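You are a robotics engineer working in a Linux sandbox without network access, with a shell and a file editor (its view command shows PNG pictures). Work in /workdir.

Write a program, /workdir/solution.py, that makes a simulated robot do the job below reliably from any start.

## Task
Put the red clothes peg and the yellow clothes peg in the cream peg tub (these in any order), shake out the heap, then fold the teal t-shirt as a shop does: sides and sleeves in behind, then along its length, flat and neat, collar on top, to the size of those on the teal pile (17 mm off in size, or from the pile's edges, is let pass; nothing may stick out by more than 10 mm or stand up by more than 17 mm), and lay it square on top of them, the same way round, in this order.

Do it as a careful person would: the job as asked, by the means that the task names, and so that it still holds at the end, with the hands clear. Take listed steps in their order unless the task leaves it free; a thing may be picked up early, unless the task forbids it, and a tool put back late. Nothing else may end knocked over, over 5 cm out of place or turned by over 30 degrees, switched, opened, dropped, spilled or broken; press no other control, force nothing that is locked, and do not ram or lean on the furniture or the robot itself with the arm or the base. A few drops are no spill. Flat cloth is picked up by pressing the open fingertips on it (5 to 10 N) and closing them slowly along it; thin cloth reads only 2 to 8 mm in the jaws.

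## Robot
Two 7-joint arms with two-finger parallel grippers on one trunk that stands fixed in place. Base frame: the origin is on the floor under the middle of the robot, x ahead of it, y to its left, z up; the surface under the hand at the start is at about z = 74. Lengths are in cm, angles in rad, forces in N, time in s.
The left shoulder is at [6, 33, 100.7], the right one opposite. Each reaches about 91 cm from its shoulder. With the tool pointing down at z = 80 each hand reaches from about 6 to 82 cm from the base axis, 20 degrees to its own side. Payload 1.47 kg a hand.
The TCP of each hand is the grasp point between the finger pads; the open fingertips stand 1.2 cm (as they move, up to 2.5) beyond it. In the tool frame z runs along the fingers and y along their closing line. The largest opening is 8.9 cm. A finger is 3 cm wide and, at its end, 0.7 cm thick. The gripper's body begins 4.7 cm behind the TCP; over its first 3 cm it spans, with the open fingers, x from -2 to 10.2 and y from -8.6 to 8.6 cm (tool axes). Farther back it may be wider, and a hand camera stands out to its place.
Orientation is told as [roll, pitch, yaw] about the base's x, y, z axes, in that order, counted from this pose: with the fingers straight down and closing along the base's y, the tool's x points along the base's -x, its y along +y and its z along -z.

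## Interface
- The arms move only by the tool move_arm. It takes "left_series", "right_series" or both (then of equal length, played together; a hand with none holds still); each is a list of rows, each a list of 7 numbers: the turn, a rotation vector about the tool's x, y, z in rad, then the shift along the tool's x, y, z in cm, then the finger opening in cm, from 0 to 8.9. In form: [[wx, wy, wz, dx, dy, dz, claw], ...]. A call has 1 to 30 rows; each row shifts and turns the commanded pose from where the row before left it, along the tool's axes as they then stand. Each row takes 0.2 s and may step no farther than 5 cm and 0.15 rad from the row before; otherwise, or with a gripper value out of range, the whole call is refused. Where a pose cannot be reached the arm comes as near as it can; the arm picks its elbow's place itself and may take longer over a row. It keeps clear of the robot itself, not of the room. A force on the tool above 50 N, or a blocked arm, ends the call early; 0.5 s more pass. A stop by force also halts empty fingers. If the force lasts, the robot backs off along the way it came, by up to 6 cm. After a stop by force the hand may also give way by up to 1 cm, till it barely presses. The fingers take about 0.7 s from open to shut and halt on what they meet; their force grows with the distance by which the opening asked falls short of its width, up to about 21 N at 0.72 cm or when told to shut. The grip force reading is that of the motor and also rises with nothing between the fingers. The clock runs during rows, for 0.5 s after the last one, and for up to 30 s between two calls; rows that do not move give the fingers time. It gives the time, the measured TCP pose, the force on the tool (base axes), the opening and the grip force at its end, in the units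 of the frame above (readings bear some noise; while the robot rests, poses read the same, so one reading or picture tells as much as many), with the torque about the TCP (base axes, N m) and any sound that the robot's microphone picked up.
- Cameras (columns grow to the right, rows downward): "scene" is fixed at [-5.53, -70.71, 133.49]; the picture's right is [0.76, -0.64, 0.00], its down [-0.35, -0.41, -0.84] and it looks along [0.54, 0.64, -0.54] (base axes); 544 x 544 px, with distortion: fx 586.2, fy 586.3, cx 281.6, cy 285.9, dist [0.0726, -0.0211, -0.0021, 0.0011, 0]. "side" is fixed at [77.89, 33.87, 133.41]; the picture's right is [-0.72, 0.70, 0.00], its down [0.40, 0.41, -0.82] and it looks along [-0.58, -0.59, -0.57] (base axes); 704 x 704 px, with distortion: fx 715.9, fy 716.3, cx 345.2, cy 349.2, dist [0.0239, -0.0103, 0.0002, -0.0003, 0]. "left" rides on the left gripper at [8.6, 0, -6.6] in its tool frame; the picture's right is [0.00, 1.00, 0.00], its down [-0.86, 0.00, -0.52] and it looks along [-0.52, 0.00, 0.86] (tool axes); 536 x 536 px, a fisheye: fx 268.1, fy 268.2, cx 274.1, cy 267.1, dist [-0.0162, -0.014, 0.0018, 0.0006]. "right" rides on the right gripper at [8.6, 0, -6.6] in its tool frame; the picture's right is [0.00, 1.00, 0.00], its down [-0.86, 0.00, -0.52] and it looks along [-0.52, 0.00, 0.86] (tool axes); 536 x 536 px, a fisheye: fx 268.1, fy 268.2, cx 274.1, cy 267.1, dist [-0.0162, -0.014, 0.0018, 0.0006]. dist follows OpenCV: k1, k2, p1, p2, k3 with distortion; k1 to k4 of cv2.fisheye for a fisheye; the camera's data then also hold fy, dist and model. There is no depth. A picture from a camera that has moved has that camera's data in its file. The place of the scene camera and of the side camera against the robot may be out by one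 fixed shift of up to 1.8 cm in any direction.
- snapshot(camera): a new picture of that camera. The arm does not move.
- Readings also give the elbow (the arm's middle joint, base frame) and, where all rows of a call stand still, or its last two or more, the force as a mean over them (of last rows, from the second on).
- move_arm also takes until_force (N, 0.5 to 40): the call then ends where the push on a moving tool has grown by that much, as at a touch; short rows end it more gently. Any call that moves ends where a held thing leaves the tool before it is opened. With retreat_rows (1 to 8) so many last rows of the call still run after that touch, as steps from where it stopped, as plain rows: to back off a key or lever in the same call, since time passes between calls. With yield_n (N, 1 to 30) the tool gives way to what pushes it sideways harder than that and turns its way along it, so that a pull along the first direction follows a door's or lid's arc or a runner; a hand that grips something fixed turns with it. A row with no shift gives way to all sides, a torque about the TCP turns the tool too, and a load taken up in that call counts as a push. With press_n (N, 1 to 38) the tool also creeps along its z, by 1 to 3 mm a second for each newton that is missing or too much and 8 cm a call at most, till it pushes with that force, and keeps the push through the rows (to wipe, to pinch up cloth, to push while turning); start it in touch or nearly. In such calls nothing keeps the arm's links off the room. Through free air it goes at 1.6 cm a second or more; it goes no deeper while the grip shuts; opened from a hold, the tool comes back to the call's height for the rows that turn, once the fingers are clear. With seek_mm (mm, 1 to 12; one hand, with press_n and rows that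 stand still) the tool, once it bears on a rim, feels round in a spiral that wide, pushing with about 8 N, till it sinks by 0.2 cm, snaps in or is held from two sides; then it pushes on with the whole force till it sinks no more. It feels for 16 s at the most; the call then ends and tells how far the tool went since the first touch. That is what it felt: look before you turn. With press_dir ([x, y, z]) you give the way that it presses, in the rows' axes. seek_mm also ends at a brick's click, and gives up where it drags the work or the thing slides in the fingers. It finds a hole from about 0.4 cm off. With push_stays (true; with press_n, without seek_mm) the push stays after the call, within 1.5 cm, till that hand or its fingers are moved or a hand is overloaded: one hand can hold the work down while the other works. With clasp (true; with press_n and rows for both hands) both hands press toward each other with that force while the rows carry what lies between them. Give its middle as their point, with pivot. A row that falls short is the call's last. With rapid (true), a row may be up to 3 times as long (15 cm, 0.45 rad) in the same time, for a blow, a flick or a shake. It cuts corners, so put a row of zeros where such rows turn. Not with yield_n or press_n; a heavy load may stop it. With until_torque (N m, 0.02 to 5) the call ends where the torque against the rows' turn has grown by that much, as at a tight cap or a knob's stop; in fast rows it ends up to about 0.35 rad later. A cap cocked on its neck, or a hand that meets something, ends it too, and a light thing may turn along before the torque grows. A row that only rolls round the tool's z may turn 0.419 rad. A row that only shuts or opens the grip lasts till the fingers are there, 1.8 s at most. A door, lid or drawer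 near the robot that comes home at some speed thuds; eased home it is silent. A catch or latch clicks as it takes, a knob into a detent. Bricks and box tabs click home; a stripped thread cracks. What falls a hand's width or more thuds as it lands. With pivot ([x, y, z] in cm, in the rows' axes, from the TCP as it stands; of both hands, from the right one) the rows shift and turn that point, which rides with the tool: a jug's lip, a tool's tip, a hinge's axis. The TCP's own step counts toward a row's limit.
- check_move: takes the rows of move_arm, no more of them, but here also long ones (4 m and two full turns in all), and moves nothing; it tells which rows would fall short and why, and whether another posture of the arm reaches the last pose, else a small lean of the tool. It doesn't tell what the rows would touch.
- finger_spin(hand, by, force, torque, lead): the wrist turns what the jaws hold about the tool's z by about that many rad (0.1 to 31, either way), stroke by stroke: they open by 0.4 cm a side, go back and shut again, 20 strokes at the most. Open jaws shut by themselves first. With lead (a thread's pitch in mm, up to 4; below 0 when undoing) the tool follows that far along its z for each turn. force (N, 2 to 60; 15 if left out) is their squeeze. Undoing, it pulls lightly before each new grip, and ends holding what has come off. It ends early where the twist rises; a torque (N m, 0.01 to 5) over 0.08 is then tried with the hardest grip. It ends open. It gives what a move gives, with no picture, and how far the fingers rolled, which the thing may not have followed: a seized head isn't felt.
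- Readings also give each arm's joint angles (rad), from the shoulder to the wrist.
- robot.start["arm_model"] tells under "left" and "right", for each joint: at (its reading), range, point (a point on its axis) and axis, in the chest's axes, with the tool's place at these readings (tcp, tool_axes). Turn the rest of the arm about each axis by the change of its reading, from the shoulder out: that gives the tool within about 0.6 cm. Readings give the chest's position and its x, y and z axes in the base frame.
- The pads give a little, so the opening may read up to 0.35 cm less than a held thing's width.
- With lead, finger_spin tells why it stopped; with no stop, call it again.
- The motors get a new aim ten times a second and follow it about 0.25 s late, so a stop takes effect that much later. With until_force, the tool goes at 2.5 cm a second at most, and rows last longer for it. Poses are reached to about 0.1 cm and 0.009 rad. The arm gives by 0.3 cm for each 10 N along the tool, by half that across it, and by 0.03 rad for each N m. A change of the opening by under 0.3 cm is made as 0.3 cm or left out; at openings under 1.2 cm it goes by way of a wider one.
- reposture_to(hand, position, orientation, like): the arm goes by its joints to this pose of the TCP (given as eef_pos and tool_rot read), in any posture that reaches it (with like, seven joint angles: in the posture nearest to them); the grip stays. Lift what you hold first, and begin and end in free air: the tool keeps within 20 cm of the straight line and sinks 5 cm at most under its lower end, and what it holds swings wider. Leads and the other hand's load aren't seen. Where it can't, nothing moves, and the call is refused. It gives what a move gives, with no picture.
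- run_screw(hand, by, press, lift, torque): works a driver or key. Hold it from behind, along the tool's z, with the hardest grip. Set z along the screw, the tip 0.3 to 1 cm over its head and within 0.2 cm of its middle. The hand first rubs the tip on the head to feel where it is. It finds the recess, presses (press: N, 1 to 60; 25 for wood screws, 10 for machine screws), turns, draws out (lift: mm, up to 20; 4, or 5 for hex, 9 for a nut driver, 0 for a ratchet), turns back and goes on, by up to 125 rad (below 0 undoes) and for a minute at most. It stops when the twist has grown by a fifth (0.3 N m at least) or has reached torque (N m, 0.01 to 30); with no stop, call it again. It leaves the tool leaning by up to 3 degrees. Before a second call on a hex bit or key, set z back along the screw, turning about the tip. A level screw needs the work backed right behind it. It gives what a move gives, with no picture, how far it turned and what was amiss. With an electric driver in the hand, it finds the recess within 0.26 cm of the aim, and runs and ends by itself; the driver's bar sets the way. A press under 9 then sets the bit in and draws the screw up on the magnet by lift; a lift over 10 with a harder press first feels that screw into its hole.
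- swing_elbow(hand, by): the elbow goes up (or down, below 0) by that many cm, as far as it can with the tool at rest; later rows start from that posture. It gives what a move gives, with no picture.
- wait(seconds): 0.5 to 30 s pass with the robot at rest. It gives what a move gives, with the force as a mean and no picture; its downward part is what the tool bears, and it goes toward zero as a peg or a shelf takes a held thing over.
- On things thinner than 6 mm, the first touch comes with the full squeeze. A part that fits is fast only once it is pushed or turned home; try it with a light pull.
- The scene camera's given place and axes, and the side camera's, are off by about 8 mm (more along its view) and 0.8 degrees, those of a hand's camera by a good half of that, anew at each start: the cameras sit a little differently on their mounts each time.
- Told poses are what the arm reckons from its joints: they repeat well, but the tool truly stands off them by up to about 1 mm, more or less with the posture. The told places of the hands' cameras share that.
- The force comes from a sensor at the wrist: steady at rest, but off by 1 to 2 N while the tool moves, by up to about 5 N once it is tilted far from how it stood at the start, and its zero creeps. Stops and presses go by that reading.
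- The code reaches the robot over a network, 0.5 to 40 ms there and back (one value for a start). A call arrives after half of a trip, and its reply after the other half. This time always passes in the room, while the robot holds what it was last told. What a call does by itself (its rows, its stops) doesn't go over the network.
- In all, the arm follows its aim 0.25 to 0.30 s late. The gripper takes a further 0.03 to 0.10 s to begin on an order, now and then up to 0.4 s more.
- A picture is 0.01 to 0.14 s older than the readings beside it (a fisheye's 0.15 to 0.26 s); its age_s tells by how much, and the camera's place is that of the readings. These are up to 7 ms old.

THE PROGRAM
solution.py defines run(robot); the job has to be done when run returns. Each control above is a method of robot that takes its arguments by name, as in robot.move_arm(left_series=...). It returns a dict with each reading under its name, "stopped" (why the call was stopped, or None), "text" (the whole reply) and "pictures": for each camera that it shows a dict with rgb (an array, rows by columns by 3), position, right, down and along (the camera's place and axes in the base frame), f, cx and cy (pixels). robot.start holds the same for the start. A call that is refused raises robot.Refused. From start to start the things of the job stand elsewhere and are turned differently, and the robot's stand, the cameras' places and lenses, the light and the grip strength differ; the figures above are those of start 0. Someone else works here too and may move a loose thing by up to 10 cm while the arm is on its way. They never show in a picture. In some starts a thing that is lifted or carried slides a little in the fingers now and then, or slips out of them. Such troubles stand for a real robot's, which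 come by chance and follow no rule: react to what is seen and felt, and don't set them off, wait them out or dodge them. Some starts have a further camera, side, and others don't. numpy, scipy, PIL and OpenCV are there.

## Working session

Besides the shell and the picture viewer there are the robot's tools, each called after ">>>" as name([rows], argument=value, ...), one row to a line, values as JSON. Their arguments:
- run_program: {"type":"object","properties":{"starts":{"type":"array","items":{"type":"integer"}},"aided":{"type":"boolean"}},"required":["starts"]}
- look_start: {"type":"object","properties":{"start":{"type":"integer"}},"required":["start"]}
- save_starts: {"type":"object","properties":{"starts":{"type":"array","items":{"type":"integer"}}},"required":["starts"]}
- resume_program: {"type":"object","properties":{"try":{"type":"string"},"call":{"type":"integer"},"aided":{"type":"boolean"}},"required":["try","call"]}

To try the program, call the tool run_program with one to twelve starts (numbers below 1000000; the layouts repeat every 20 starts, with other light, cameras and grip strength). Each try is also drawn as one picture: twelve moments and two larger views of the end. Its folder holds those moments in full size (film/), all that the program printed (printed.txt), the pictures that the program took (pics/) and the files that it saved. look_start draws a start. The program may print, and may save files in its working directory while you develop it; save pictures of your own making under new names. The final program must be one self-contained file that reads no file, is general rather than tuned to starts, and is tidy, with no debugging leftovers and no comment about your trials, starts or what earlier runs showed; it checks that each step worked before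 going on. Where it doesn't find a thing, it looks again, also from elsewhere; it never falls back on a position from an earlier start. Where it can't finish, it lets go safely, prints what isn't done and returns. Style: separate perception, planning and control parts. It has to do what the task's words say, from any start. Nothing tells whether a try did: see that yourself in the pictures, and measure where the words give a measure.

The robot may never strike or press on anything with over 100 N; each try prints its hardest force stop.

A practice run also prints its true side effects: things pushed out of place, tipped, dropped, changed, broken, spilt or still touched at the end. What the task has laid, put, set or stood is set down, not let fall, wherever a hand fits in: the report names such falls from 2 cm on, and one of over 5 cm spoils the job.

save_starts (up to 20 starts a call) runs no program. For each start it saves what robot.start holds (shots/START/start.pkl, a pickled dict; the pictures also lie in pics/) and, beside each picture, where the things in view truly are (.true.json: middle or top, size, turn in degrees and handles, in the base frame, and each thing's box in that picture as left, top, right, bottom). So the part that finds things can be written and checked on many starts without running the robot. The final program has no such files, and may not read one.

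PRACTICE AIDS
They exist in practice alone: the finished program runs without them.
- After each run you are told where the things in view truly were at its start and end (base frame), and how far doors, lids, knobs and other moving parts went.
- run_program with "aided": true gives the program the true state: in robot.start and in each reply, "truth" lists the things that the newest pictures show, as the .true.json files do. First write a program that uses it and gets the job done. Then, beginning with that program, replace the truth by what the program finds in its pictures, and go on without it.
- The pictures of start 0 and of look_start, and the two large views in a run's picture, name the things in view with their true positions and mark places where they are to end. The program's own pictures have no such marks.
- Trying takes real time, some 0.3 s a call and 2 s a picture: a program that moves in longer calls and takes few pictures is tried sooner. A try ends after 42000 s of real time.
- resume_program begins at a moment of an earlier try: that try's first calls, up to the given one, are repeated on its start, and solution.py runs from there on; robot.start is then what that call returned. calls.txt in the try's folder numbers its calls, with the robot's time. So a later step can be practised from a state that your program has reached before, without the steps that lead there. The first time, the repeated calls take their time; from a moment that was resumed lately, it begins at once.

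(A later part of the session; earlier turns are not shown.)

```bash
cd /workdir && cat src/p0_head.py src/p1_camera.py src/p2_things.py
```

```text
"""Pegs into their tub; the t-shirt shaken out, folded and laid on the pile.

Lengths are in cm and angles in rad, in the robot's base frame. The file has
four parts: perception, planning, control, and the job that ties them together.
"""
import itertools
from collections import namedtuple
from contextlib import suppress

import cv2
import numpy as np
from scipy.optimize import least_squares, minimize
from scipy.spatial.transform import Rotation

PI = np.pi
LEFT, RIGHT = "left", "right"
HANDS = (LEFT, RIGHT)
SIDE = {LEFT: 1.0, RIGHT: -1.0}
AHEAD = np.array([1.0, 0.0])
LEFTWARD = np.array([0.0, 1.0])

TABLE = 74.0
BOARD_TOP = TABLE + 0.8
BOARD_HALF = np.array([13.0, 17.0])
BOARD_CORNERS = BOARD_HALF * [(1, -1), (1, 1), (-1, 1), (-1, -1)]
BASIN_HEIGHT = 7.0
TUB_SIDE, TUB_HEIGHT, TUB_FLOOR = 9.5, 4.0, 0.4
PEG_LENGTH, PEG_HEIGHT = 7.2, 1.6
PILE_TOP = BOARD_TOP + 4.2


class Unfinished(Exception):
    """A step of the job that could not be done."""


class Mishap(Exception):
    """Something went wrong that another attempt may put right."""


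def unit(vector):
    vector = np.asarray(vector, float)
    return vector / (np.linalg.norm(vector) + 1e-12)


def heading(vector):
    return float(np.arctan2(vector[1], vector[0]))


def towards(angle):
    return np.array([np.cos(angle), np.sin(angle)])


def left_of(vector):
    return np.array([-vector[1], vector[0]])


def wrapped(angle, period=2 * PI):
    return (angle + period / 2) % period - period / 2


def distance(a, b):
    return float(np.linalg.norm(np.subtract(a, b)))


class Place(namedtuple("Place", "origin angle")):
    """A frame on the table: its first axis points along `angle`."""

    @property
    def along(self):
        return towards(self.angle)

    @property
    def across(self):
        return left_of(self.along)

    def world(self, points):
        return self.origin + np.asarray(points, float) @ np.array([self.along, self.across])

    def local(self, points):
        return (np.asarray(points, float) - self.origin) @ np.array([self.along, self.across]).T


# ---------------------------------------------------------------------------
# Perception: cameras
# ---------------------------------------------------------------------------

class Picture:
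    """A hand camera's picture. `mount` is the camera's error on its mount: a turn and a shift in its own axes."""

    def __init__(self, data, mount=np.zeros(6), opening=8.9):
        self.data = data
        self.finger_at = 0.04 + 0.043 * opening
        self.rgb = data["rgb"]
        told = np.array([data["right"], data["down"], data["along"]], float).T
        self.axes = told @ Rotation.from_rotvec(mount[:3]).as_matrix()
        self.position = np.asarray(data["position"], float) + told @ mount[3:]
        self.focal = np.array([data["f"], data["fy"]])
        self.centre = np.array([data["cx"], data["cy"]])

    def _bent(self, angle):
        k, square = self.data["dist"], angle * angle
        return angle * (1 + square * (k[0] + square * (k[1] + square * (k[2] + square * k[3]))))

    def pixels(self, points):
        seen = (np.asarray(points, float) - self.position) @ self.axes
        radius = np.hypot(seen[..., 0], seen[..., 1]) + 1e-9
        angle = np.arctan2(radius, seen[..., 2])
        pixels = seen[..., :2] * (self._bent(angle) / radius)[..., None] * self.focal + self.centre
        return np.where((angle < 1.2)[..., None], pixels, -1e4)

    def bearings(self, pixels):
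        """Unit rays in the camera's own axes."""
        flat = (np.asarray(pixels, float) - self.centre) / self.focal
        bent = np.linalg.norm(flat, axis=-1) + 1e-9
        angle = bent.copy()
        for _ in range(5):
            angle += bent - self._bent(angle)
        return np.concatenate([flat * (np.sin(angle) / bent)[..., None], np.cos(angle)[..., None]], -1)

    def usable(self):
        """Pixels inside the fisheye's circle that do not show the gripper."""
        rows, columns = np.indices(self.rgb.shape[:2])
        x, y = (columns - self.centre[0]) / self.focal[0], (rows - self.centre[1]) / self.focal[1]
        gripper = (y > 0.62) | ((y > 0.16) & (np.abs(np.abs(x) - self.finger_at - 0.5 * (y - 0.16)) < 0.09 + 0.6 * (y - 0.16)))
        return ((np.hypot(x, y) < 1.06) & ~gripper).astype(np.uint8)


def matched_bearings(pictures):
    """Features that two pictures share, as (first picture, second picture, rays in the first, rays in the second)."""
    sift = cv2.SIFT_create(nfeatures=3000, contrastThreshold=0.006, enable_precise_upscale=True)
    rays, looks = [], []
    for picture in pictures:
        points, look = sift.detectAndCompute(cv2.cvtColor(picture.rgb, cv2.COLOR_RGB2GRAY), picture.usable())
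        rays.append(picture.bearings([point.pt for point in points]))
        looks.append(np.sqrt(look / (look.sum(1, keepdims=True) + 1e-6)))
    pairs = []
    for i, j in itertools.combinations(range(len(pictures)), 2):
        a, b = rays[i] @ pictures[i].axes.T, rays[j] @ pictures[j].axes.T
        base = unit(pictures[j].position - pictures[i].position)
        normals = np.cross(base, a)
        normals /= np.linalg.norm(normals, axis=1, keepdims=True)
        can_meet = (np.abs(normals @ b.T) < 0.06) & ((a @ base)[:, None] > b @ base - 0.05) & (a @ b.T > 0.7)
        unlike = np.where(can_meet, np.sqrt(np.maximum(2 - 2 * looks[i] @ looks[j].T, 0)), 2)
        own = np.arange(len(a))
        best, second = np.argsort(unlike, 1)[:, :2].T
        good = (unlike[own, best] < np.minimum(0.8 * unlike[own, second], 0.42)) & (unlike.argmin(0)[best] == own)
        pairs.append((i, j, rays[i][good], rays[j][best[good]]))
    return pairs


def calibrate_mount(shots):
    """The mount error that makes the features matched between one camera's pictures meet in space."""
    pairs = matched_bearings([Picture(shot) for shot in shots])

    def misses(mount):
        mounted = [Picture(shot, mount) for shot in shots]
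        out = []
        for i, j, first, second in pairs:
            a, b = first @ mounted[i].axes.T, second @ mounted[j].axes.T
            base = unit(mounted[j].position - mounted[i].position)
            spread = np.hypot(np.linalg.norm(np.cross(base, a), axis=1), np.linalg.norm(np.cross(base, b), axis=1))
            out.append(np.cross(a, b) @ base / (spread + 1e-6))
        return np.concatenate(out)

    expected = np.array([0.01, 0.01, 0.01, 0.5, 0.5, 0.5])
    mount = np.zeros(6)
    for noise in (0.015, 0.005, 0.002):
        fit = least_squares(lambda m: np.r_[misses(m) / noise, 0.5 * m / expected], mount, loss="cauchy", x_scale=expected)
        mount = fit.x
    return mount


class TopView:
    """A picture redrawn as seen from straight above, for things at height z, with the table's colour made grey."""

    def __init__(self, picture, z, x_range, y_range, cell=0.15):
        self.cell = cell
        self.corner = np.array([x_range[0], y_range[0]], float)
        x, y = np.meshgrid(np.arange(*x_range, cell), np.arange(*y_range, cell), indexing="ij")
        self.points = np.stack([x, y], -1)
        pixels = picture.pixels(np.stack([x, y, np.full_like(x, z)], -1)).astype(np.float32)
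        self.seen = cv2.remap(picture.usable(), pixels, None, cv2.INTER_NEAREST) > 0
        rgb = cv2.remap(picture.rgb, pixels, None, cv2.INTER_LINEAR).astype(np.float32)
        self.rgb = cv2.GaussianBlur(rgb / table_colour(picture), (0, 0), 0.12 / cell)

    def cells(self, points):
        return (np.asarray(points, float) - self.corner) / self.cell

    def sample(self, field, points):
        cells = self.cells(points).astype(np.float32).reshape(-1, 1, 2)[..., ::-1]
        values = cv2.remap(field, np.ascontiguousarray(cells), None, cv2.INTER_LINEAR, borderMode=cv2.BORDER_REPLICATE)
        return values.reshape(np.shape(points)[:-1])

    def patches(self, mask, least_area):
        """Connected parts of a mask, largest first."""
        count, labels, stats, _ = cv2.connectedComponentsWithStats(mask.astype(np.uint8))
        areas = stats[:, cv2.CC_STAT_AREA] * self.cell ** 2
        return [labels == k for k in sorted(range(1, count), key=lambda k: -areas[k]) if areas[k] >= least_area]

    def outline(self, mask):
        contours, _ = cv2.findContours(mask.astype(np.uint8), cv2.RETR_EXTERNAL, cv2.CHAIN_APPROX_NONE)
        return self.corner + max(contours, key=len)[:, 0, ::-1] * self.cell

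    def depth(self, mask):
        """Distance to the mask's edge: positive inside, negative outside."""
        inside = cv2.distanceTransform(mask.astype(np.uint8), cv2.DIST_L2, 5)
        outside = cv2.distanceTransform((~mask).astype(np.uint8), cv2.DIST_L2, 5)
        return np.where(mask, inside - 0.5, 0.5 - outside).astype(np.float32) * self.cell

    def grown(self, mask, by):
        size = 2 * int(round(abs(by) / self.cell)) + 1
        disc = cv2.getStructuringElement(cv2.MORPH_ELLIPSE, (size, size))
        return (cv2.dilate if by > 0 else cv2.erode)(mask.astype(np.uint8), disc) > 0

    def area(self, mask):
        return float(mask.sum()) * self.cell ** 2

    def coloured(self, colour, paler=0.0):
        """Where the view has a colour; `paler` lets weaker shades of yellow and red pass."""
        red, green, blue = np.moveaxis(self.rgb, -1, 0)
        cool = (green + blue) / 2
        if colour == "teal":
            return (red < 0.66 * cool) & (cool - red > 0.06) & self.seen
        masks = {
            "yellow": lambda: (blue < (0.6 + paler) * green) & (green > 0.7 * red),
            "red": lambda: (green < (0.57 + 0.7 * paler) * red) & (blue < 0.68 * red) & (blue > 0.8 * green),
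            "pink": lambda: (green < 0.72 * red) & (blue > 1.08 * green),
            "wood": lambda: (blue < 0.74 * red) & (green > 0.62 * red) & (green < red),
        }
        return masks[colour]() & (red > 0.25) & self.seen


def table_colour(picture):
    x, y = np.meshgrid(np.arange(26, 80, 1.0), np.arange(-70, 30, 1.0))
    pixels = picture.pixels(np.stack([x, y, np.full_like(x, TABLE)], -1)).astype(np.float32)
    seen = cv2.remap(picture.usable(), pixels, None, cv2.INTER_NEAREST) > 0
    colours = cv2.remap(picture.rgb, pixels, None, cv2.INTER_LINEAR)[seen].astype(np.float32) + 1
    plain = colours[colours.min(1) > 0.62 * colours.max(1)]
    return np.median(plain if len(plain) > 20 else colours, axis=0)


class Edge:
    """A line with the thing on its left, to be matched with a field that is +1 on the thing and -1 beside it."""

    def __init__(self, *lines, margin=0.8):
        points, inward = [], []
        for a, b in (pair for line in lines for pair in zip(line, line[1:])):
            count = int(np.ceil(distance(a, b) / 0.8))
            points += [np.add(a, np.subtract(b, a) * (k + 0.5) / count) for k in range(count)]
            inward += [left_of(unit(np.subtract(b, a)))] * count
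        self.points = np.array(points)
        self.probes = np.array([self.points + margin * np.array(inward), self.points - margin * np.array(inward)])

    def match(self, view, field, place):
        inside, outside = view.sample(field, place.world(self.probes))
        return float(np.mean(inside - outside) / 2)

    def settle(self, view, field, place):
        """The best matching frame near `place`."""
        middle = self.points.mean(0)

        def shifted(frame):
            return Place(frame.world(-middle), frame.angle)

        start = Place(place.world(middle), place.angle)
        return shifted(refined(start, lambda frame: -self.match(view, field, shifted(frame)), 0.4, 0.04))

    def search(self, view, field, angles):
        """The best matching frame anywhere in the view."""
        stride = int(round(0.45 / view.cell))
        coarse, middle = np.ascontiguousarray(field[::stride, ::stride]), self.points.mean(0)
        found = []
        for angle in angles:
            cells = np.round(Place(np.zeros(2), angle).world(self.probes - middle) / (stride * view.cell)).astype(int)
            radius = np.abs(cells).max()
            kernel = np.zeros((2 * radius + 1,) * 2, np.float32)
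            for side, weight in zip(cells + radius, (1, -1)):
                np.add.at(kernel, tuple(side.T), weight)
            score = cv2.filter2D(coarse, -1, kernel, borderType=cv2.BORDER_REPLICATE)
            at = view.points[::stride, ::stride][np.unravel_index(score.argmax(), score.shape)]
            found.append((score.max(), Place(Place(at, angle).world(-middle), angle)))
        return self.settle(view, field, max(found, key=lambda item: item[0])[1])


def refined(place, cost, shift, turn):
    """The frame near `place` with the least cost."""
    start = np.array([*place.origin, place.angle])
    simplex = start + np.vstack([np.zeros(3), np.diag([shift, shift, turn])])
    options = dict(initial_simplex=simplex, xatol=4e-3, fatol=1e-4)
    best = minimize(lambda q: cost(Place(q[:2], q[2])), start, method="Nelder-Mead", options=options).x
    return Place(best[:2], best[2])

# ---------------------------------------------------------------------------
# Perception: pegs, tub, board and pile
# ---------------------------------------------------------------------------

WORK_X, WORK_Y = (20, 80), (-82, 10)
Pile = namedtuple("Pile", "place length width")


def box_around(points):
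    """Smallest rectangle round the points: its frame (first axis along the long side), length and width."""
    corners = cv2.boxPoints(cv2.minAreaRect(points.astype(np.float32))).astype(float)
    short, long = sorted((corners[1] - corners[0], corners[2] - corners[1]), key=np.linalg.norm)
    return Place(corners.mean(0), heading(long)), np.linalg.norm(long), np.linalg.norm(short)


def cloth_patches(view, least_area=40):
    """Teal patches with the print on them filled in."""
    teal = view.coloured("teal")
    yellow = view.coloured("yellow", 0.1)
    cloth = teal | (yellow & view.grown(view.grown(teal, 2.2), -2.2))
    patches = []
    for patch in view.patches(view.grown(view.grown(cloth, 0.3), -0.3), least_area):
        for hole in view.patches(~patch, 0)[1:]:
            if view.area(hole) < 3 or yellow[hole].mean() > 0.3:
                patch = patch | hole
        patches.append(patch)
    return patches


def find_peg(picture, colour, floor=BOARD_TOP):
    """The peg's frame, first axis along it; None if it is not in view."""
    view = TopView(picture, floor + 0.6 * PEG_HEIGHT, WORK_X, WORK_Y, 0.1)
    mask = view.coloured(colour)
    for patch in cloth_patches(view):
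        mask &= ~patch
    for patch in view.patches(view.grown(view.grown(mask, 0.6), -0.6), 3.0):
        points = view.points[patch]
        _, length, width = box_around(points)
        if abs(length - PEG_LENGTH) < 1.8 and width < 3.6:
            frame = Place(points.mean(0), heading(np.linalg.svd(points - points.mean(0), full_matrices=False)[2][0]))
            along = frame.local(points)[:, 0]
            return Place(frame.world([(along.min() + along.max()) / 2, 0]), frame.angle)
    return None


def find_tub(picture):
    """The tub's frame, from the bright line of its square rim; None if it is not in view."""
    view = TopView(picture, BOARD_TOP + TUB_HEIGHT, WORK_X, WORK_Y)
    pale = view.rgb.min(-1)
    ridge = cv2.morphologyEx(pale, cv2.MORPH_TOPHAT, cv2.getStructuringElement(cv2.MORPH_ELLIPSE, (9, 9)))
    ridge = cv2.GaussianBlur(np.minimum(ridge, 0.15) * (pale > 0.6) * view.seen, (0, 0), 1.0)
    half, steps = TUB_SIDE / 2 - 0.15, np.linspace(-3.4, 3.4, 18)
    sides = np.array([Place(np.zeros(2), k * PI / 2).world([(half, s) for s in steps]) for k in range(4)])

    def support(place):
        return np.sqrt(view.sample(ridge, place.world(sides)).mean(1)).mean()

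    guesses = []
    for angle in np.arange(0, PI / 2, 0.07):
        score = 0
        for side in Place(np.zeros(2), angle).world(sides):
            kernel = np.zeros((91, 91), np.float32)
            kernel[tuple(np.round(side / view.cell + 45).astype(int).T)] = 1 / len(side)
            score = score + np.sqrt(np.maximum(cv2.filter2D(ridge, -1, kernel), 0))
        guesses.append(Place(view.points[np.unravel_index(score.argmax(), score.shape)], angle))
    place = refined(max(guesses, key=support), lambda place: -support(place), 0.3, 0.04)
    return place if support(place) > 0.17 else None


def peg_in_tub(picture, tub, colour):
    view = TopView(picture, BOARD_TOP + TUB_FLOOR + 0.6 * PEG_HEIGHT, WORK_X, WORK_Y)
    inside = np.abs(tub.local(view.points)).max(-1) < TUB_SIDE / 2 - 0.8
    return view.area(view.coloured(colour, 0.1) & inside) > 1.0


def find_board(picture):
    """The board's frame, first axis along its short side and away from the robot; None if it is not in view."""
    view = TopView(picture, BOARD_TOP, WORK_X, WORK_Y)
    wood = view.grown(view.grown(view.coloured("wood"), -0.3), 0.3)
    bare = (view.rgb.min(-1) > 0.86 * view.rgb.max(-1)) & view.seen
    field = cv2.GaussianBlur(wood.astype(np.float32) - bare, (0, 0), 2)
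    rim = Edge([BOARD_CORNERS[k % 4] for k in range(5)], margin=0.5)
    place = rim.search(view, field, np.arange(-PI / 2, PI / 2, 0.04))
    return place if rim.match(view, field, place) > 0.3 else None


def find_pile(picture, board):
    """The pile on the board, its frame pointing to the collar (the print is nearer the other end); None if not seen."""
    view = TopView(picture, PILE_TOP - 1.2, WORK_X, (-85, 40))
    for patch in cloth_patches(view, 250):
        place, length, width = box_around(view.points[patch])
        if distance(place.origin, board.origin) < 16 and length < 30:
            on_print = view.points[patch & view.coloured("yellow")]
            if len(on_print) and place.local(on_print.mean(0))[0] > 0:
                place = Place(place.origin, wrapped(place.angle + PI))
            return Pile(place, length, width)
    return None


def find_basin(picture):
    """Points along the rim of the pink washing tub; none if it is not in view."""
    view = TopView(picture, TABLE + BASIN_HEIGHT, (20, 90), (-10, 60), 0.3)
    patches = view.patches(view.coloured("pink"), 30)
    return view.outline(patches[0]) if patches else np.empty((0, 2))
```

```bash
cd /workdir && cat src/p3_shirt.py src/p4_paths.py
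```

```text
# ---------------------------------------------------------------------------
# Perception: the shirt
# ---------------------------------------------------------------------------

# The flat shirt's outline in its own frame, which starts at the hem's middle and points to the collar.
HALF_WIDTH, SHIRT_LENGTH = 15.9, 43.5
OUTLINE_PLAY = 1.5
HEM = Edge([(16, HALF_WIDTH), (0, HALF_WIDTH), (0, -HALF_WIDTH), (16, -HALF_WIDTH)], margin=OUTLINE_PLAY)
TOP = Edge([(40.3, -12.5), (43.5, -5.3), (42.3, -2.7), (42, 0), (42.3, 2.7), (43.5, 5.3), (40.3, 12.5)],
           [(21, HALF_WIDTH), (11, HALF_WIDTH)], [(11, -HALF_WIDTH), (21, -HALF_WIDTH)], margin=OUTLINE_PLAY)
Lying = namedtuple("Lying", "place hem_free top_free face_up")


class Silhouette:
    """The loose shirt's outline on the table, as far as several pictures agree on it."""

    def __init__(self, pictures, board):
        views = [TopView(picture, TABLE + 0.4, (12, 84), (-42, 42)) for picture in pictures]
        self.view = view = views[0]
        yellow = [each.coloured("yellow") for each in views]
        cloth = [each.coloured("teal") | each.coloured("yellow", 0.1) for each in views]
        agreed = np.any(cloth, 0) & np.all([mask | ~each.seen for mask, each in zip(cloth, views)], 0)
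        on_board = board.local(view.points)
        off_board = (np.abs(on_board) > BOARD_HALF + 0.5).any(-1) & (on_board[..., 1] > 0)
        patches = view.patches(view.grown(view.grown(agreed & off_board, 0.45), -0.45), 40)
        if not patches:
            raise Mishap("the shirt is not in view")
        mask = ~view.patches(~patches[0], 0)[0]
        self.outline = view.outline(mask)
        self.points = view.points[mask]
        self.printed = view.points[mask & np.any(yellow, 0)]
        self.field = np.clip(view.depth(mask) / OUTLINE_PLAY, -1, 1)

    def fit(self, edge, least, near=None):
        """The shirt's frame by one of its edges, sought anywhere or near a given frame; None if that edge does not show."""
        if near is None:
            place = edge.search(self.view, self.field, np.arange(-PI, PI, 0.07))
        else:
            place = edge.settle(self.view, self.field, near)
        return place if edge.match(self.view, self.field, place) > least else None

    def lying(self):
        """How the shirt lies; None while it is too crumpled to tell."""
        by_hem = self.fit(HEM, 0.76)
        by_top = self.fit(TOP, 0.8, by_hem)
        if by_hem and by_top and distance(by_hem.origin, by_top.origin) < 2.5:
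            place = Place(by_hem.origin, heading(by_top.world([SHIRT_LENGTH, 0]) - by_hem.origin))
            return Lying(place, True, True, self.shows_print(place))
        if by_hem:
            return Lying(by_hem, True, False, self.shows_print(by_hem))
        if by_top:
            return Lying(by_top, False, True, self.shows_print(by_top))
        return None

    def shows_print(self, shirt):
        """Whether the chest print lies on top where the shirt's frame expects it."""
        along, across = shirt.local(self.printed).T
        return np.sum((along > 18) & (along < 36) & (np.abs(across) < 11)) * self.view.cell ** 2 > 14

    def extent(self, frame, axis, low, high):
        """Least and greatest reach along one axis of a frame, typical of the band from `low` to `high` on the other."""
        local = frame.local(self.points)
        bands = [local[np.abs(local[:, 1 - axis] - at) < 0.3, axis] for at in np.linspace(low, high, 7)]
        reaches = [(band.min(), band.max()) for band in bands if len(band)]
        if len(reaches) < 4:
            raise Mishap("the shirt does not lie where it should")
        return np.median(reaches, axis=0)

    def outward(self, tip):
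        """The way in which a corner of the outline points."""
        near = self.points[np.linalg.norm(self.points - tip, axis=1) < 4.5]
        return unit(tip - near.mean(0))


# ---------------------------------------------------------------------------
# Planning: poses and paths
# ---------------------------------------------------------------------------

ROW_TIME = 0.2
FINGER_LENGTH, WRIST_TO_TIPS = 2.45, 27.1
WIDE, WIDE_SHORTER = 8.9, 1.25
CAMERA_ON_TOOL = np.array([8.6, 0.0, -6.6])
POINTING_DOWN = np.diag([-1.0, 1.0, -1.0])
SHOULDER = {LEFT: np.array([6.0, 33.0, 100.7]), RIGHT: np.array([6.0, -33.0, 100.7])}
UPRIGHT = np.zeros(2)


class Pose(namedtuple("Pose", "x y z yaw lean_x lean_y opening")):
    """A hand: the place of its fingertips, its turn about the vertical, the way and angle that its fingers lean."""

    @staticmethod
    def of(at, z, yaw, lean=UPRIGHT, opening=0.0):
        return Pose(*at, z, yaw, *lean, opening)

    @staticmethod
    def of_tool(tcp, axes, near_yaw, opening):
        lean = unit(axes[:2, 2]) * np.arccos(np.clip(-axes[2, 2], -1, 1))
        turn = Rotation.from_rotvec([-lean[1], lean[0], 0]).as_matrix() @ axes @ POINTING_DOWN
        tips = tcp + FINGER_LENGTH * axes[:, 2]
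        return Pose.of(tips[:2], tips[2], near_yaw + wrapped(heading(turn[:, 0]) - near_yaw), lean, opening)

    @staticmethod
    def of_camera(camera, yaw, lean=UPRIGHT):
        axes = Pose.of((0, 0), 0, yaw, lean).axes
        return Pose.of_tool(camera - axes @ CAMERA_ON_TOOL, axes, yaw, WIDE)

    @property
    def at(self):
        return np.array([self.x, self.y])

    @property
    def lean(self):
        return np.array([self.lean_x, self.lean_y])

    @property
    def axes(self):
        turn = Rotation.from_rotvec([self.lean_y, -self.lean_x, 0]) * Rotation.from_rotvec([0, 0, self.yaw])
        return turn.as_matrix() @ POINTING_DOWN

    @property
    def tcp(self):
        return np.array(self[:3]) - FINGER_LENGTH * self.axes[:, 2]

    def but(self, at=None, lean=None, **changes):
        if at is not None:
            changes.update(x=at[0], y=at[1])
        if lean is not None:
            changes.update(lean_x=lean[0], lean_y=lean[1])
        return self._replace(**changes)

    def moved(self, by=(0, 0), up=0.0):
        return self.but(at=self.at + by, z=self.z + up)

    def by_finger(self, side):
        """The pose that has its finger on that side where this one has the middle between the fingers."""
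        closing = self.axes[:, 1]
        shift = -closing * np.sign(closing[:2] @ side) * self.opening / 2
        return self.moved(shift[:2], shift[2])


def azimuth(hand, at):
    return heading(np.subtract(at[:2], SHOULDER[hand][:2]))


def yaw_for(hand, at, camera):
    """The yaw within the wrist's range that puts the hand's camera on the given side."""
    return azimuth(hand, at) + (heading(camera) + PI - azimuth(hand, at)) % (2 * PI)


def yaw_margin(hand, at, yaw):
    return PI - 0.1 - abs(yaw - azimuth(hand, at) - PI)


def within_reach(hand, pose):
    """The pose, leaning just enough more for the wrist to be neither too far from the shoulder nor too near."""
    away = towards(azimuth(hand, pose.at))
    for extra in sorted(0.05 * np.arange(-14, 21), key=abs):
        leaning = pose.but(lean=pose.lean + extra * away)
        fingers = leaning.axes[:, 2]
        wrist = np.array(pose[:3]) - WRIST_TO_TIPS * fingers - SHOULDER[hand]
        stretch = np.hypot(wrist @ fingers, np.linalg.norm(np.cross(wrist, fingers)) - 7.6)
        if stretch <= 63.5 and np.linalg.norm(wrist) >= 22.5:
            return leaning
    return pose


def eased(routes, speed):
    """Evenly timed poses along the hands' routes, in step with each other, with a soft start and stop."""
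    routes = {hand: np.array(route) for hand, route in routes.items()}
    legs = np.array([np.diff(route, axis=0) for route in routes.values()])
    shifts = np.linalg.norm(legs[..., :3], axis=-1) / (speed * ROW_TIME)
    turns = (np.abs(legs[..., 3]) + np.linalg.norm(legs[..., 4:6], axis=-1)) / 0.21
    marks = np.r_[0, np.cumsum(np.maximum(shifts, turns).max(0) + 1e-6)]
    times = np.linspace(0, 1, max(3, int(np.ceil(marks[-1]))) + 1)[1:]
    done = marks[-1] * (times - 0.85 * np.sin(2 * PI * times) / (2 * PI))
    return {hand: [Pose(*row) for row in np.transpose([np.interp(done, marks, column) for column in route.T])]
            for hand, route in routes.items()}


def straight(start, end, rows):
    return [Pose(*row) for row in np.linspace(start, end, rows + 1)[1:]]


def in_short_steps(paths, most_shift, most_turn):
    """The hands' paths with poses put in wherever a step is too long for one row."""
    steps = np.array([np.diff(path, axis=0) for path in paths.values()])
    turns = np.abs(steps[..., 3]) + np.linalg.norm(steps[..., 4:6], axis=-1)
    shifts = np.linalg.norm(steps[..., :3], axis=-1) + FINGER_LENGTH * turns
    parts = np.maximum(shifts / most_shift, turns / most_turn).max(0).astype(int) + 1
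    return {hand: [pose for a, b, rows in zip(path, path[1:], parts) for pose in straight(a, b, rows)]
            for hand, path in paths.items()}


def rows_along(poses):
    """The rows of move_arm that lead from the first pose through the others."""
    return [[*map(float, Rotation.from_matrix(a.axes.T @ b.axes).as_rotvec()), *map(float, a.axes.T @ (b.tcp - a.tcp)),
             float(np.clip(b.opening, 0, WIDE))] for a, b in zip(poses, poses[1:])]


def closing_path(start, sweep):
    """Shuts the fingers slowly; with a sweep, the hand follows so that the finger on that side stays put."""
    openings = [start.opening] * 2 + list(np.linspace(start.opening, 1.4, 4)[1:]) + [0.0] * 2
    creep = 0.01 * towards(start.yaw)
    return [start.but(opening=opening).moved(sweep * (start.opening - max(opening, 0.4)) / 2 + creep * row)
            for row, opening in enumerate(openings)]


def fold_path(start, landing, height, lean, rows):
    """An arch from the pinch to where it lands, the fingers leaning back toward the crease."""
    way, radius = unit(landing - start.at), distance(landing, start.at) / 2
    return [start.but(at=start.at + way * radius * (1 - np.cos(PI * t)), lean=-way * lean * t,
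                      z=start.z + (TABLE + height - start.z) * t + 0.9 * radius * np.sin(PI * t))
            for t in np.r_[np.linspace(0, 1, rows + 1)[1:-1], 0.985, 1]]


def stroke_path(start, way, height, length, opening=2.5):
    """Lets go of an edge and draws the rear finger over it, which smooths out the crimp of the pinch."""
    rise = opening * np.sin(np.linalg.norm(start.lean))
    z = TABLE + height
    steps = [(0, start.z + rise, 1), (0.02, start.z + rise, 1), (0.3 * length, z + 0.8 * rise, 0.8),
             (0.65 * length, z + 0.6 * rise, 0.6), (length, z + 0.4 * rise, 0.4), (length + 1, z + 4, 0.2), (length + 1, z + 8, 0)]
    path = [start.but(z=start.z + rise / 2, opening=opening / 2 + 0.1)]
    path += [start.but(at=start.at + way * s, z=level, lean=start.lean * share, opening=opening) for s, level, share in steps]
    return [pose.by_finger(-way) for pose in path]
```

```bash
cd /workdir && cat src/p5_plans.py src/p6_control.py
```

```text
# ---------------------------------------------------------------------------
# Planning: where to pinch the shirt, and how to hold it
# ---------------------------------------------------------------------------

# The fingers meet `at`; the outer one comes in along `sweep` (zero: both close in); the camera is best on side `camera`.
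Pinch = namedtuple("Pinch", "at sweep camera opening floor", defaults=(3.2, TABLE))
Fold = namedtuple("Fold", "pinch landing height lean")

SHOULDER_GRIP = 11.5
FOLDED_WIDTH_LESS = 0.6
HEM_SHORT = 0.0
PACKET_GRIP = 6.6


class Workspace:
    """The free table between the board and the washing tub; `lane` is the line along which the shirt is laid."""

    def __init__(self, board, basin):
        self.board = board
        self.basin = cv2.convexHull(basin.astype(np.float32)) if len(basin) else None
        rightmost = board.world(BOARD_CORNERS)[:, 1].max() + 25.5
        leftmost = min(basin[basin[:, 0] < 76, 1], default=40) - 19.5
        self.lane = float(np.clip(-2, rightmost, leftmost) if rightmost < leftmost else (rightmost + leftmost) / 2)

    def from_basin(self, point):
        return np.inf if self.basin is None else -cv2.pointPolygonTest(self.basin, tuple(map(float, point)), True)

    def can_pinch(self, point):
        off_board = (np.abs(self.board.local(point)) - BOARD_HALF).max() > 2.5
        return 25 < point[0] < 70 and point[1] < 38 and off_board and self.from_basin(point) > 3.0

    def pinch_pose(self, hand, pinch, turn=0.0):
        """The open hand just above the cloth, its camera clear of the washing tub and its wrist free to go on by `turn`."""
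        def merit(camera):
            yaw = yaw_for(hand, pinch.at, camera)
            later = yaw_margin(hand, (30, self.lane), yaw + turn)
            clear = min(self.from_basin(pinch.at + camera * out) for out in (5, 8, 11)) > 3.5
            return min(yaw_margin(hand, pinch.at, yaw), later, 0.15), clear

        yaw = yaw_for(hand, pinch.at, max((pinch.camera, -pinch.camera), key=merit))
        return Pose.of(pinch.at - pinch.sweep * pinch.opening / 2, pinch.floor + 0.55, yaw, opening=pinch.opening)

    def plan_hold(self, pinches, turn=0.0):
        """Pinch poses for a two-handed hold that is to end up turned by `turn`, and that hold."""
        line = pinches[LEFT].at - pinches[RIGHT].at
        starts, yaws = {}, {}
        for hand, pinch in pinches.items():
            to_square = wrapped(heading(SIDE[hand] * line) - heading(pinch.camera)) - line_turn(pinches)
            starts[hand] = self.pinch_pose(hand, pinch, to_square + turn)
            yaws[hand] = starts[hand].yaw + to_square
        return starts, Hold(float(np.linalg.norm(line)), yaws)


def line_turn(points):
    """How far the line from the right hand's point to the left hand's is turned from lying straight across."""
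    return wrapped(heading(points[LEFT].at - points[RIGHT].at) - PI / 2)


class Hold(namedtuple("Hold", "span yaws")):
    """Two hands on the cloth: how far apart they are, and their yaws while they stand side by side."""

    def poses(self, x, y, z, turn=0.0):
        frame = Place(np.array([x, y]), turn)
        return {hand: Pose.of(frame.world([0, SIDE[hand] * self.span / 2]), z, self.yaws[hand] + turn) for hand in HANDS}

    def route(self, points, turn=0.0):
        return {hand: [self.poses(*point, turn)[hand] for point in points] for hand in HANDS}

    def lift_route(self, starts, point, turn=0.0):
        """From the pinches up to a point, turning about the middle between the hands."""
        middle = np.mean([pose[:3] for pose in starts.values()], 0)
        halfway = self.poses(*(middle + point) / 2, (line_turn(starts) + turn) / 2)
        return {hand: [starts[hand].moved(up=5), halfway[hand], self.poses(*point, turn)[hand]] for hand in HANDS}


def side_by_side(first, second):
    """Two pinches, the one farther left for the left hand."""
    return dict(zip(HANDS, sorted((first, second), key=lambda pinch: -pinch.at[1])))


def end_pinches(seen, workspace, other_pair):
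    """Pinches on the two farthest tips of crumpled cloth; with `other_pair`, on its third corner and the tip nearer to that."""
    outline = np.array([point for point in seen.outline[::3] if workspace.can_pinch(point)])
    if len(outline) < 10:
        raise Unfinished("the shirt lies out of reach")
    apart = np.linalg.norm(outline[:, None] - outline, axis=-1)
    tips = outline[list(np.unravel_index(apart.argmax(), apart.shape))]
    if other_pair:
        corner = outline[np.abs((outline - tips[0]) @ left_of(unit(tips[1] - tips[0]))).argmax()]
        pairs = [pair for pair in ((corner, tips[0]), (corner, tips[1])) if distance(*pair) > 18]
        tips = min(pairs, key=lambda pair: distance(*pair), default=tips)
    return side_by_side(*[Pinch(tip - 1.2 * seen.outward(tip), np.zeros(2), seen.outward(tip)) for tip in tips])


def edge_pinches(seen, shirt, at_hem):
    """Pinches on the hem's corners or on the shoulders: first the one left of the shirt's axis, then the other."""
    pinches = []
    for side in (1, -1):
        across = side * (HALF_WIDTH - 1.7 if at_hem else SHOULDER_GRIP)
        hem, top = seen.extent(shirt, 0, across - 0.8, across + 0.8)
        along, inward = (hem + 2.2, shirt.along) if at_hem else (top - 1.9, -shirt.along)
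        pinches.append(Pinch(shirt.world([along, across]), inward, side * shirt.across, 3.4))
    return pinches


def for_face_down(pinches, face_up):
    """Shares out an edge's pinches so that the shirt comes down on its face when laid with its hem away from the robot."""
    return dict(zip(HANDS if face_up else HANDS[::-1], pinches))


def plan_edge_hold(seen, lying, workspace):
    """The edge to take the shirt by next ("shoulders", "hem", or "turn" if the hands would have to cross) and the pinches."""
    edges = [name for name, free in (("shoulders", lying.top_free), ("hem", lying.hem_free)) if free]
    options = [(name, edge_pinches(seen, lying.place, name == "hem")) for name in edges]
    options = [(name, pinches) for name, pinches in options if all(workspace.can_pinch(pinch.at) for pinch in pinches)]
    for name, pinches in options:
        if abs(line_turn(for_face_down(pinches, lying.face_up))) < 1.85:
            return name, for_face_down(pinches, lying.face_up)
    if not options:
        return None, None
    name, pinches = options[-1]
    return "turn" if name == "hem" else name, side_by_side(*pinches)


def ready_to_fold(lying, workspace):
    if lying is None or lying.face_up or not (lying.hem_free and lying.top_free):
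        return False
    return distance(lying.place.origin, (67.5, workspace.lane)) < 3.5 and abs(wrapped(lying.place.angle - PI)) < 0.15


def side_fold(seen, shirt, side, crease, second):
    """Folds for the hem's corner and the sleeve that turn one side in over a crease `crease` off the shirt's axis."""
    inward, edge = -side * shirt.across, int(side > 0)
    outline = shirt.local(seen.outline)
    sleeve = outline[(outline[:, 0] > 28) & (outline[:, 0] < 37)]
    tip = sleeve[np.argmax(side * sleeve[:, 1])]
    corner_across = seen.extent(shirt, 1, 2, 4)[edge] - side * 1.7
    corner = (seen.extent(shirt, 0, corner_across - 0.8, corner_across + 0.8)[0] + 1.7, corner_across)
    far, near = (RIGHT, LEFT) if side > 0 else (LEFT, RIGHT)
    grips = {far: (corner, crease - 0.3, 1.1, 0.35 * second),
             near: (tip - (0, side * 2.2), crease, 1.2 + 0.5 * second, 0.6 * second)}
    folds = {}
    for hand, (point, line, height, lean) in grips.items():
        pinch = Pinch(shirt.world(point), inward, -shirt.along, 3.0)
        folds[hand] = Fold(pinch, pinch.at + inward * (2 * (side * point[1] - line) - 0.6), height, lean)
    return folds


def length_fold(seen, shirt):
    """Folds for both hands that bring the narrowed shirt's hem over to its collar."""
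    middle = seen.extent(shirt, 1, 3, 10).mean()
    collar = np.mean([seen.extent(shirt, 0, across - 0.6, across + 0.6)[1] for across in (-5.3, 5.3)])
    hem = np.mean([seen.extent(shirt, 0, middle + across - 1, middle + across + 1)[0] for across in (-6.5, 6.5)])
    chest_middle = seen.extent(shirt, 1, 24, 36).mean()
    folds = {}
    for hand in HANDS:
        across = -SIDE[hand] * 6.5
        pinch = Pinch(shirt.world([hem + 2.0, middle + across]), shirt.along, -SIDE[hand] * shirt.across)
        folds[hand] = Fold(pinch, shirt.world([collar - 2.0 - HEM_SHORT, chest_middle + across]), 2.4, 0.7)
    return folds


def packet_frame(seen, shirt):
    """The folded shirt's frame: from the middle of its crease toward its collar."""
    crease, collar = seen.extent(shirt, 0, -6, 6)
    near, far = ([along, seen.extent(shirt, 1, along - 2, along + 2).mean()] for along in (crease + 4, collar - 7))
    return Place(shirt.world([crease, near[1]]), shirt.angle + heading(np.subtract(far, near)))


def packet_pinches(packet):
    return {hand: Pinch(packet.world([2.8, -SIDE[hand] * PACKET_GRIP]), packet.along, -SIDE[hand] * packet.across,
                        5.0, TABLE + 0.4) for hand in HANDS}


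# The way of the fingertips over the pile: along it from its middle, above its top, lean forward, left hand's lean to the right.
STACKING = ((13, 23, 0.5, 0.55), (13, 18.8, 0.55, 0.55), (3, 12.7, 0.5, 0.45), (-6.5, 4, 0.45, 0.25), (-9.5, 1.4, 0.4, 0.15))
LEAVING = ((-9.5, 1.5, 0.4, 2.5), (-9.5, 1.7, 0.4, 5), (-9.5, 1.8, 0.4, 5), (-9.5, 4, 0.35, 5), (-9, 8, 0.25, 5), (-8, 12, 0.15, 5))


def over_pile(hand, hold, pile, along, above, forward, sideways):
    lean = pile.along * forward - SIDE[hand] * pile.across * (sideways if hand == LEFT else 0.1)
    return hold.poses(*pile.world([along, 0]), PILE_TOP + above, pile.angle)[hand].but(lean=lean)


def stacking_route(hold, pile):
    """Sets the hanging packet's collar on the pile's far edge and lays the rest down toward the robot."""
    return {hand: [over_pile(hand, hold, pile, *step) for step in STACKING] for hand in HANDS}


def leaving_path(hold, pile):
    """Opens with the upper fingers at rest, so that the lower ones slip out from under the crease, and rises."""
    return {hand: [over_pile(hand, hold, pile, along, above, forward, 0.15).but(opening=opening).by_finger(pile.along)
                   for along, above, forward, opening in LEAVING] for hand in HANDS}


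def board_shift(board, pile):
    """The shift of the board that brings the pile within reach of both hands; a steeper slant would turn the board."""
    wanted = (np.array([46.0, -41.0]) - pile.origin) @ np.array([board.along, board.across]).T
    across = max(wanted[1], 0.0)
    return board.along * np.clip(wanted[0], -0.2 * across, 0.2 * across) + board.across * across


def push_route(board, shift):
    """The right hand's way down beside the board, along with it on two spread fingers, and up again."""
    way = board.across * np.sign(shift @ board.across)
    contact = board.origin - way * (BOARD_HALF[1] + 1.3)
    touching = Pose.of(contact, TABLE + 0.25 - WIDE_SHORTER, yaw_for(RIGHT, contact, -way), opening=WIDE)
    end = touching.moved(shift)
    return ([touching.moved(-2.2 * way, 16), touching.moved(-2.2 * way)], [touching, end],
            [end.moved(-way), end.moved(-2 * way, 16)])


# ---------------------------------------------------------------------------
# Control
# ---------------------------------------------------------------------------

MOST_ROWS = 30
BRISK, STEADY, GENTLE = 34.0, 19.0, 11.0


class Arms:
    """Moves the hands, and keeps the poses that they were last told."""

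    def __init__(self, robot):
        self.robot, self.reading = robot, robot.start
        self.aim = {}
        for hand in HANDS:
            roll = SIDE[hand] * self.reading[hand + "_joint angles"][6]
            self.aim[hand] = self.measured(hand, azimuth(hand, self.reading[hand + "_eef_pos"]) + PI + roll, self.gap(hand))

    def measured(self, hand, near_yaw, opening):
        axes = Rotation.from_euler("xyz", self.reading[hand + "_tool_rot"]).as_matrix() @ POINTING_DOWN
        return Pose.of_tool(np.array(self.reading[hand + "_eef_pos"], float), axes, near_yaw, opening)

    def gap(self, hand):
        return self.reading[hand + "_finger_gap"]

    def holding(self):
        return [hand for hand in HANDS if self.aim[hand].opening == 0 and self.gap(hand) > 0.08]

    def play(self, paths, **options):
        """Plays one pose a row; tells whether the hands got to the end."""
        scale = 3 if options.get("rapid") else 1
        paths = in_short_steps({hand: [self.aim[hand], *path] for hand, path in paths.items()}, 4.9 * scale, 0.145 * scale)
        for first in range(0, len(next(iter(paths.values()))), MOST_ROWS):
            parts = {hand: [self.aim[hand], *path[first:first + MOST_ROWS]] for hand, path in paths.items()}
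            self.reading = self.robot.move_arm(**{hand + "_series": rows_along(part) for hand, part in parts.items()}, **options)
            if not all([self._note_end(hand, part, "press_n" in options) for hand, part in parts.items()]):
                return False
        return True

    def _note_end(self, hand, path, pressed):
        end = path[-1]
        now = self.measured(hand, end.yaw, end.opening)
        off = np.abs(np.subtract(now, end))
        if self.reading["stopped"] or off[:2 if pressed else 3].max() > 1.2 or off[3:6].max() > 0.08:
            nearest = min(path, key=lambda pose: distance(pose[:3], now[:3]))
            self.aim[hand] = self.measured(hand, nearest.yaw, end.opening)
            return False
        if pressed:
            end = end.but(z=now.z - 0.3)
        elif distance(path[-2][:3], end[:3]) < 1.6:
            end = end.but(at=now.at, z=now.z)
        self.aim[hand] = end
        return True

    def glide(self, goals, speed=BRISK):
        """Goes smoothly to a pose, or through a list of poses, for each hand named."""
        routes = {hand: [goal] if isinstance(goal, Pose) else goal for hand, goal in goals.items()}
        routes = {hand: [self.aim[hand]] + [within_reach(hand, pose) for pose in route] for hand, route in routes.items()}
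        return self.play(eased(routes, speed), rapid=True)

    def reach(self, goals, speed=BRISK):
        if not self.glide(goals, speed):
            raise Mishap("a hand did not get to its place")

    def check_grip(self, hands, arrived=True):
        if not arrived or set(hands) - set(self.holding()):
            raise Mishap("the grip was lost or the way was blocked")

    def carry(self, goals, speed=STEADY):
        self.check_grip(goals, self.glide(goals, speed))

    def lower_to_touch(self, hand, z, force):
        start = self.aim[hand]
        self.play({hand: straight(start, start.but(z=z), int((start.z - z) / 0.35) + 1)}, until_force=force)

    def set_opening(self, hands, opening):
        self.play({hand: [self.aim[hand].but(opening=opening)] for hand in hands})

    def pinch(self, starts, pinches):
        """Presses the open fingertips on the cloth and shuts them along it."""
        self.reach({hand: [pose.moved(up=8), pose] for hand, pose in starts.items()})
        paths = {hand: closing_path(self.aim[hand], pinch.sweep) for hand, pinch in pinches.items()}
        self.check_grip(pinches, self.play(paths, press_n=6))

    def stroke(self, way, heights, length):
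        self.play({hand: stroke_path(self.aim[hand], way, height, length) for hand, height in heights.items()}, rapid=True)

    def let_go(self, hands=HANDS):
        """Opens where the hands are and rises clear."""
        opened = {hand: self.aim[hand].but(opening=max(self.aim[hand].opening, 3.5)) for hand in hands}
        self.play({hand: [pose.moved(up=up) for up in (0.02, 0.04, 1, 4, 8)] for hand, pose in opened.items()})


class Cameras:
    """The hands' cameras, with their mount errors taken out once these are known."""

    def __init__(self, robot, arms):
        self.robot, self.arms = robot, arms
        self.mounts = {hand: np.zeros(6) for hand in HANDS}

    def picture(self, hand):
        return Picture(self.robot.snapshot(camera=hand)["pictures"][hand], self.mounts[hand], self.arms.gap(hand))

    def calibrate(self, hand, shots):
        self.mounts[hand] = calibrate_mount(shots)
```

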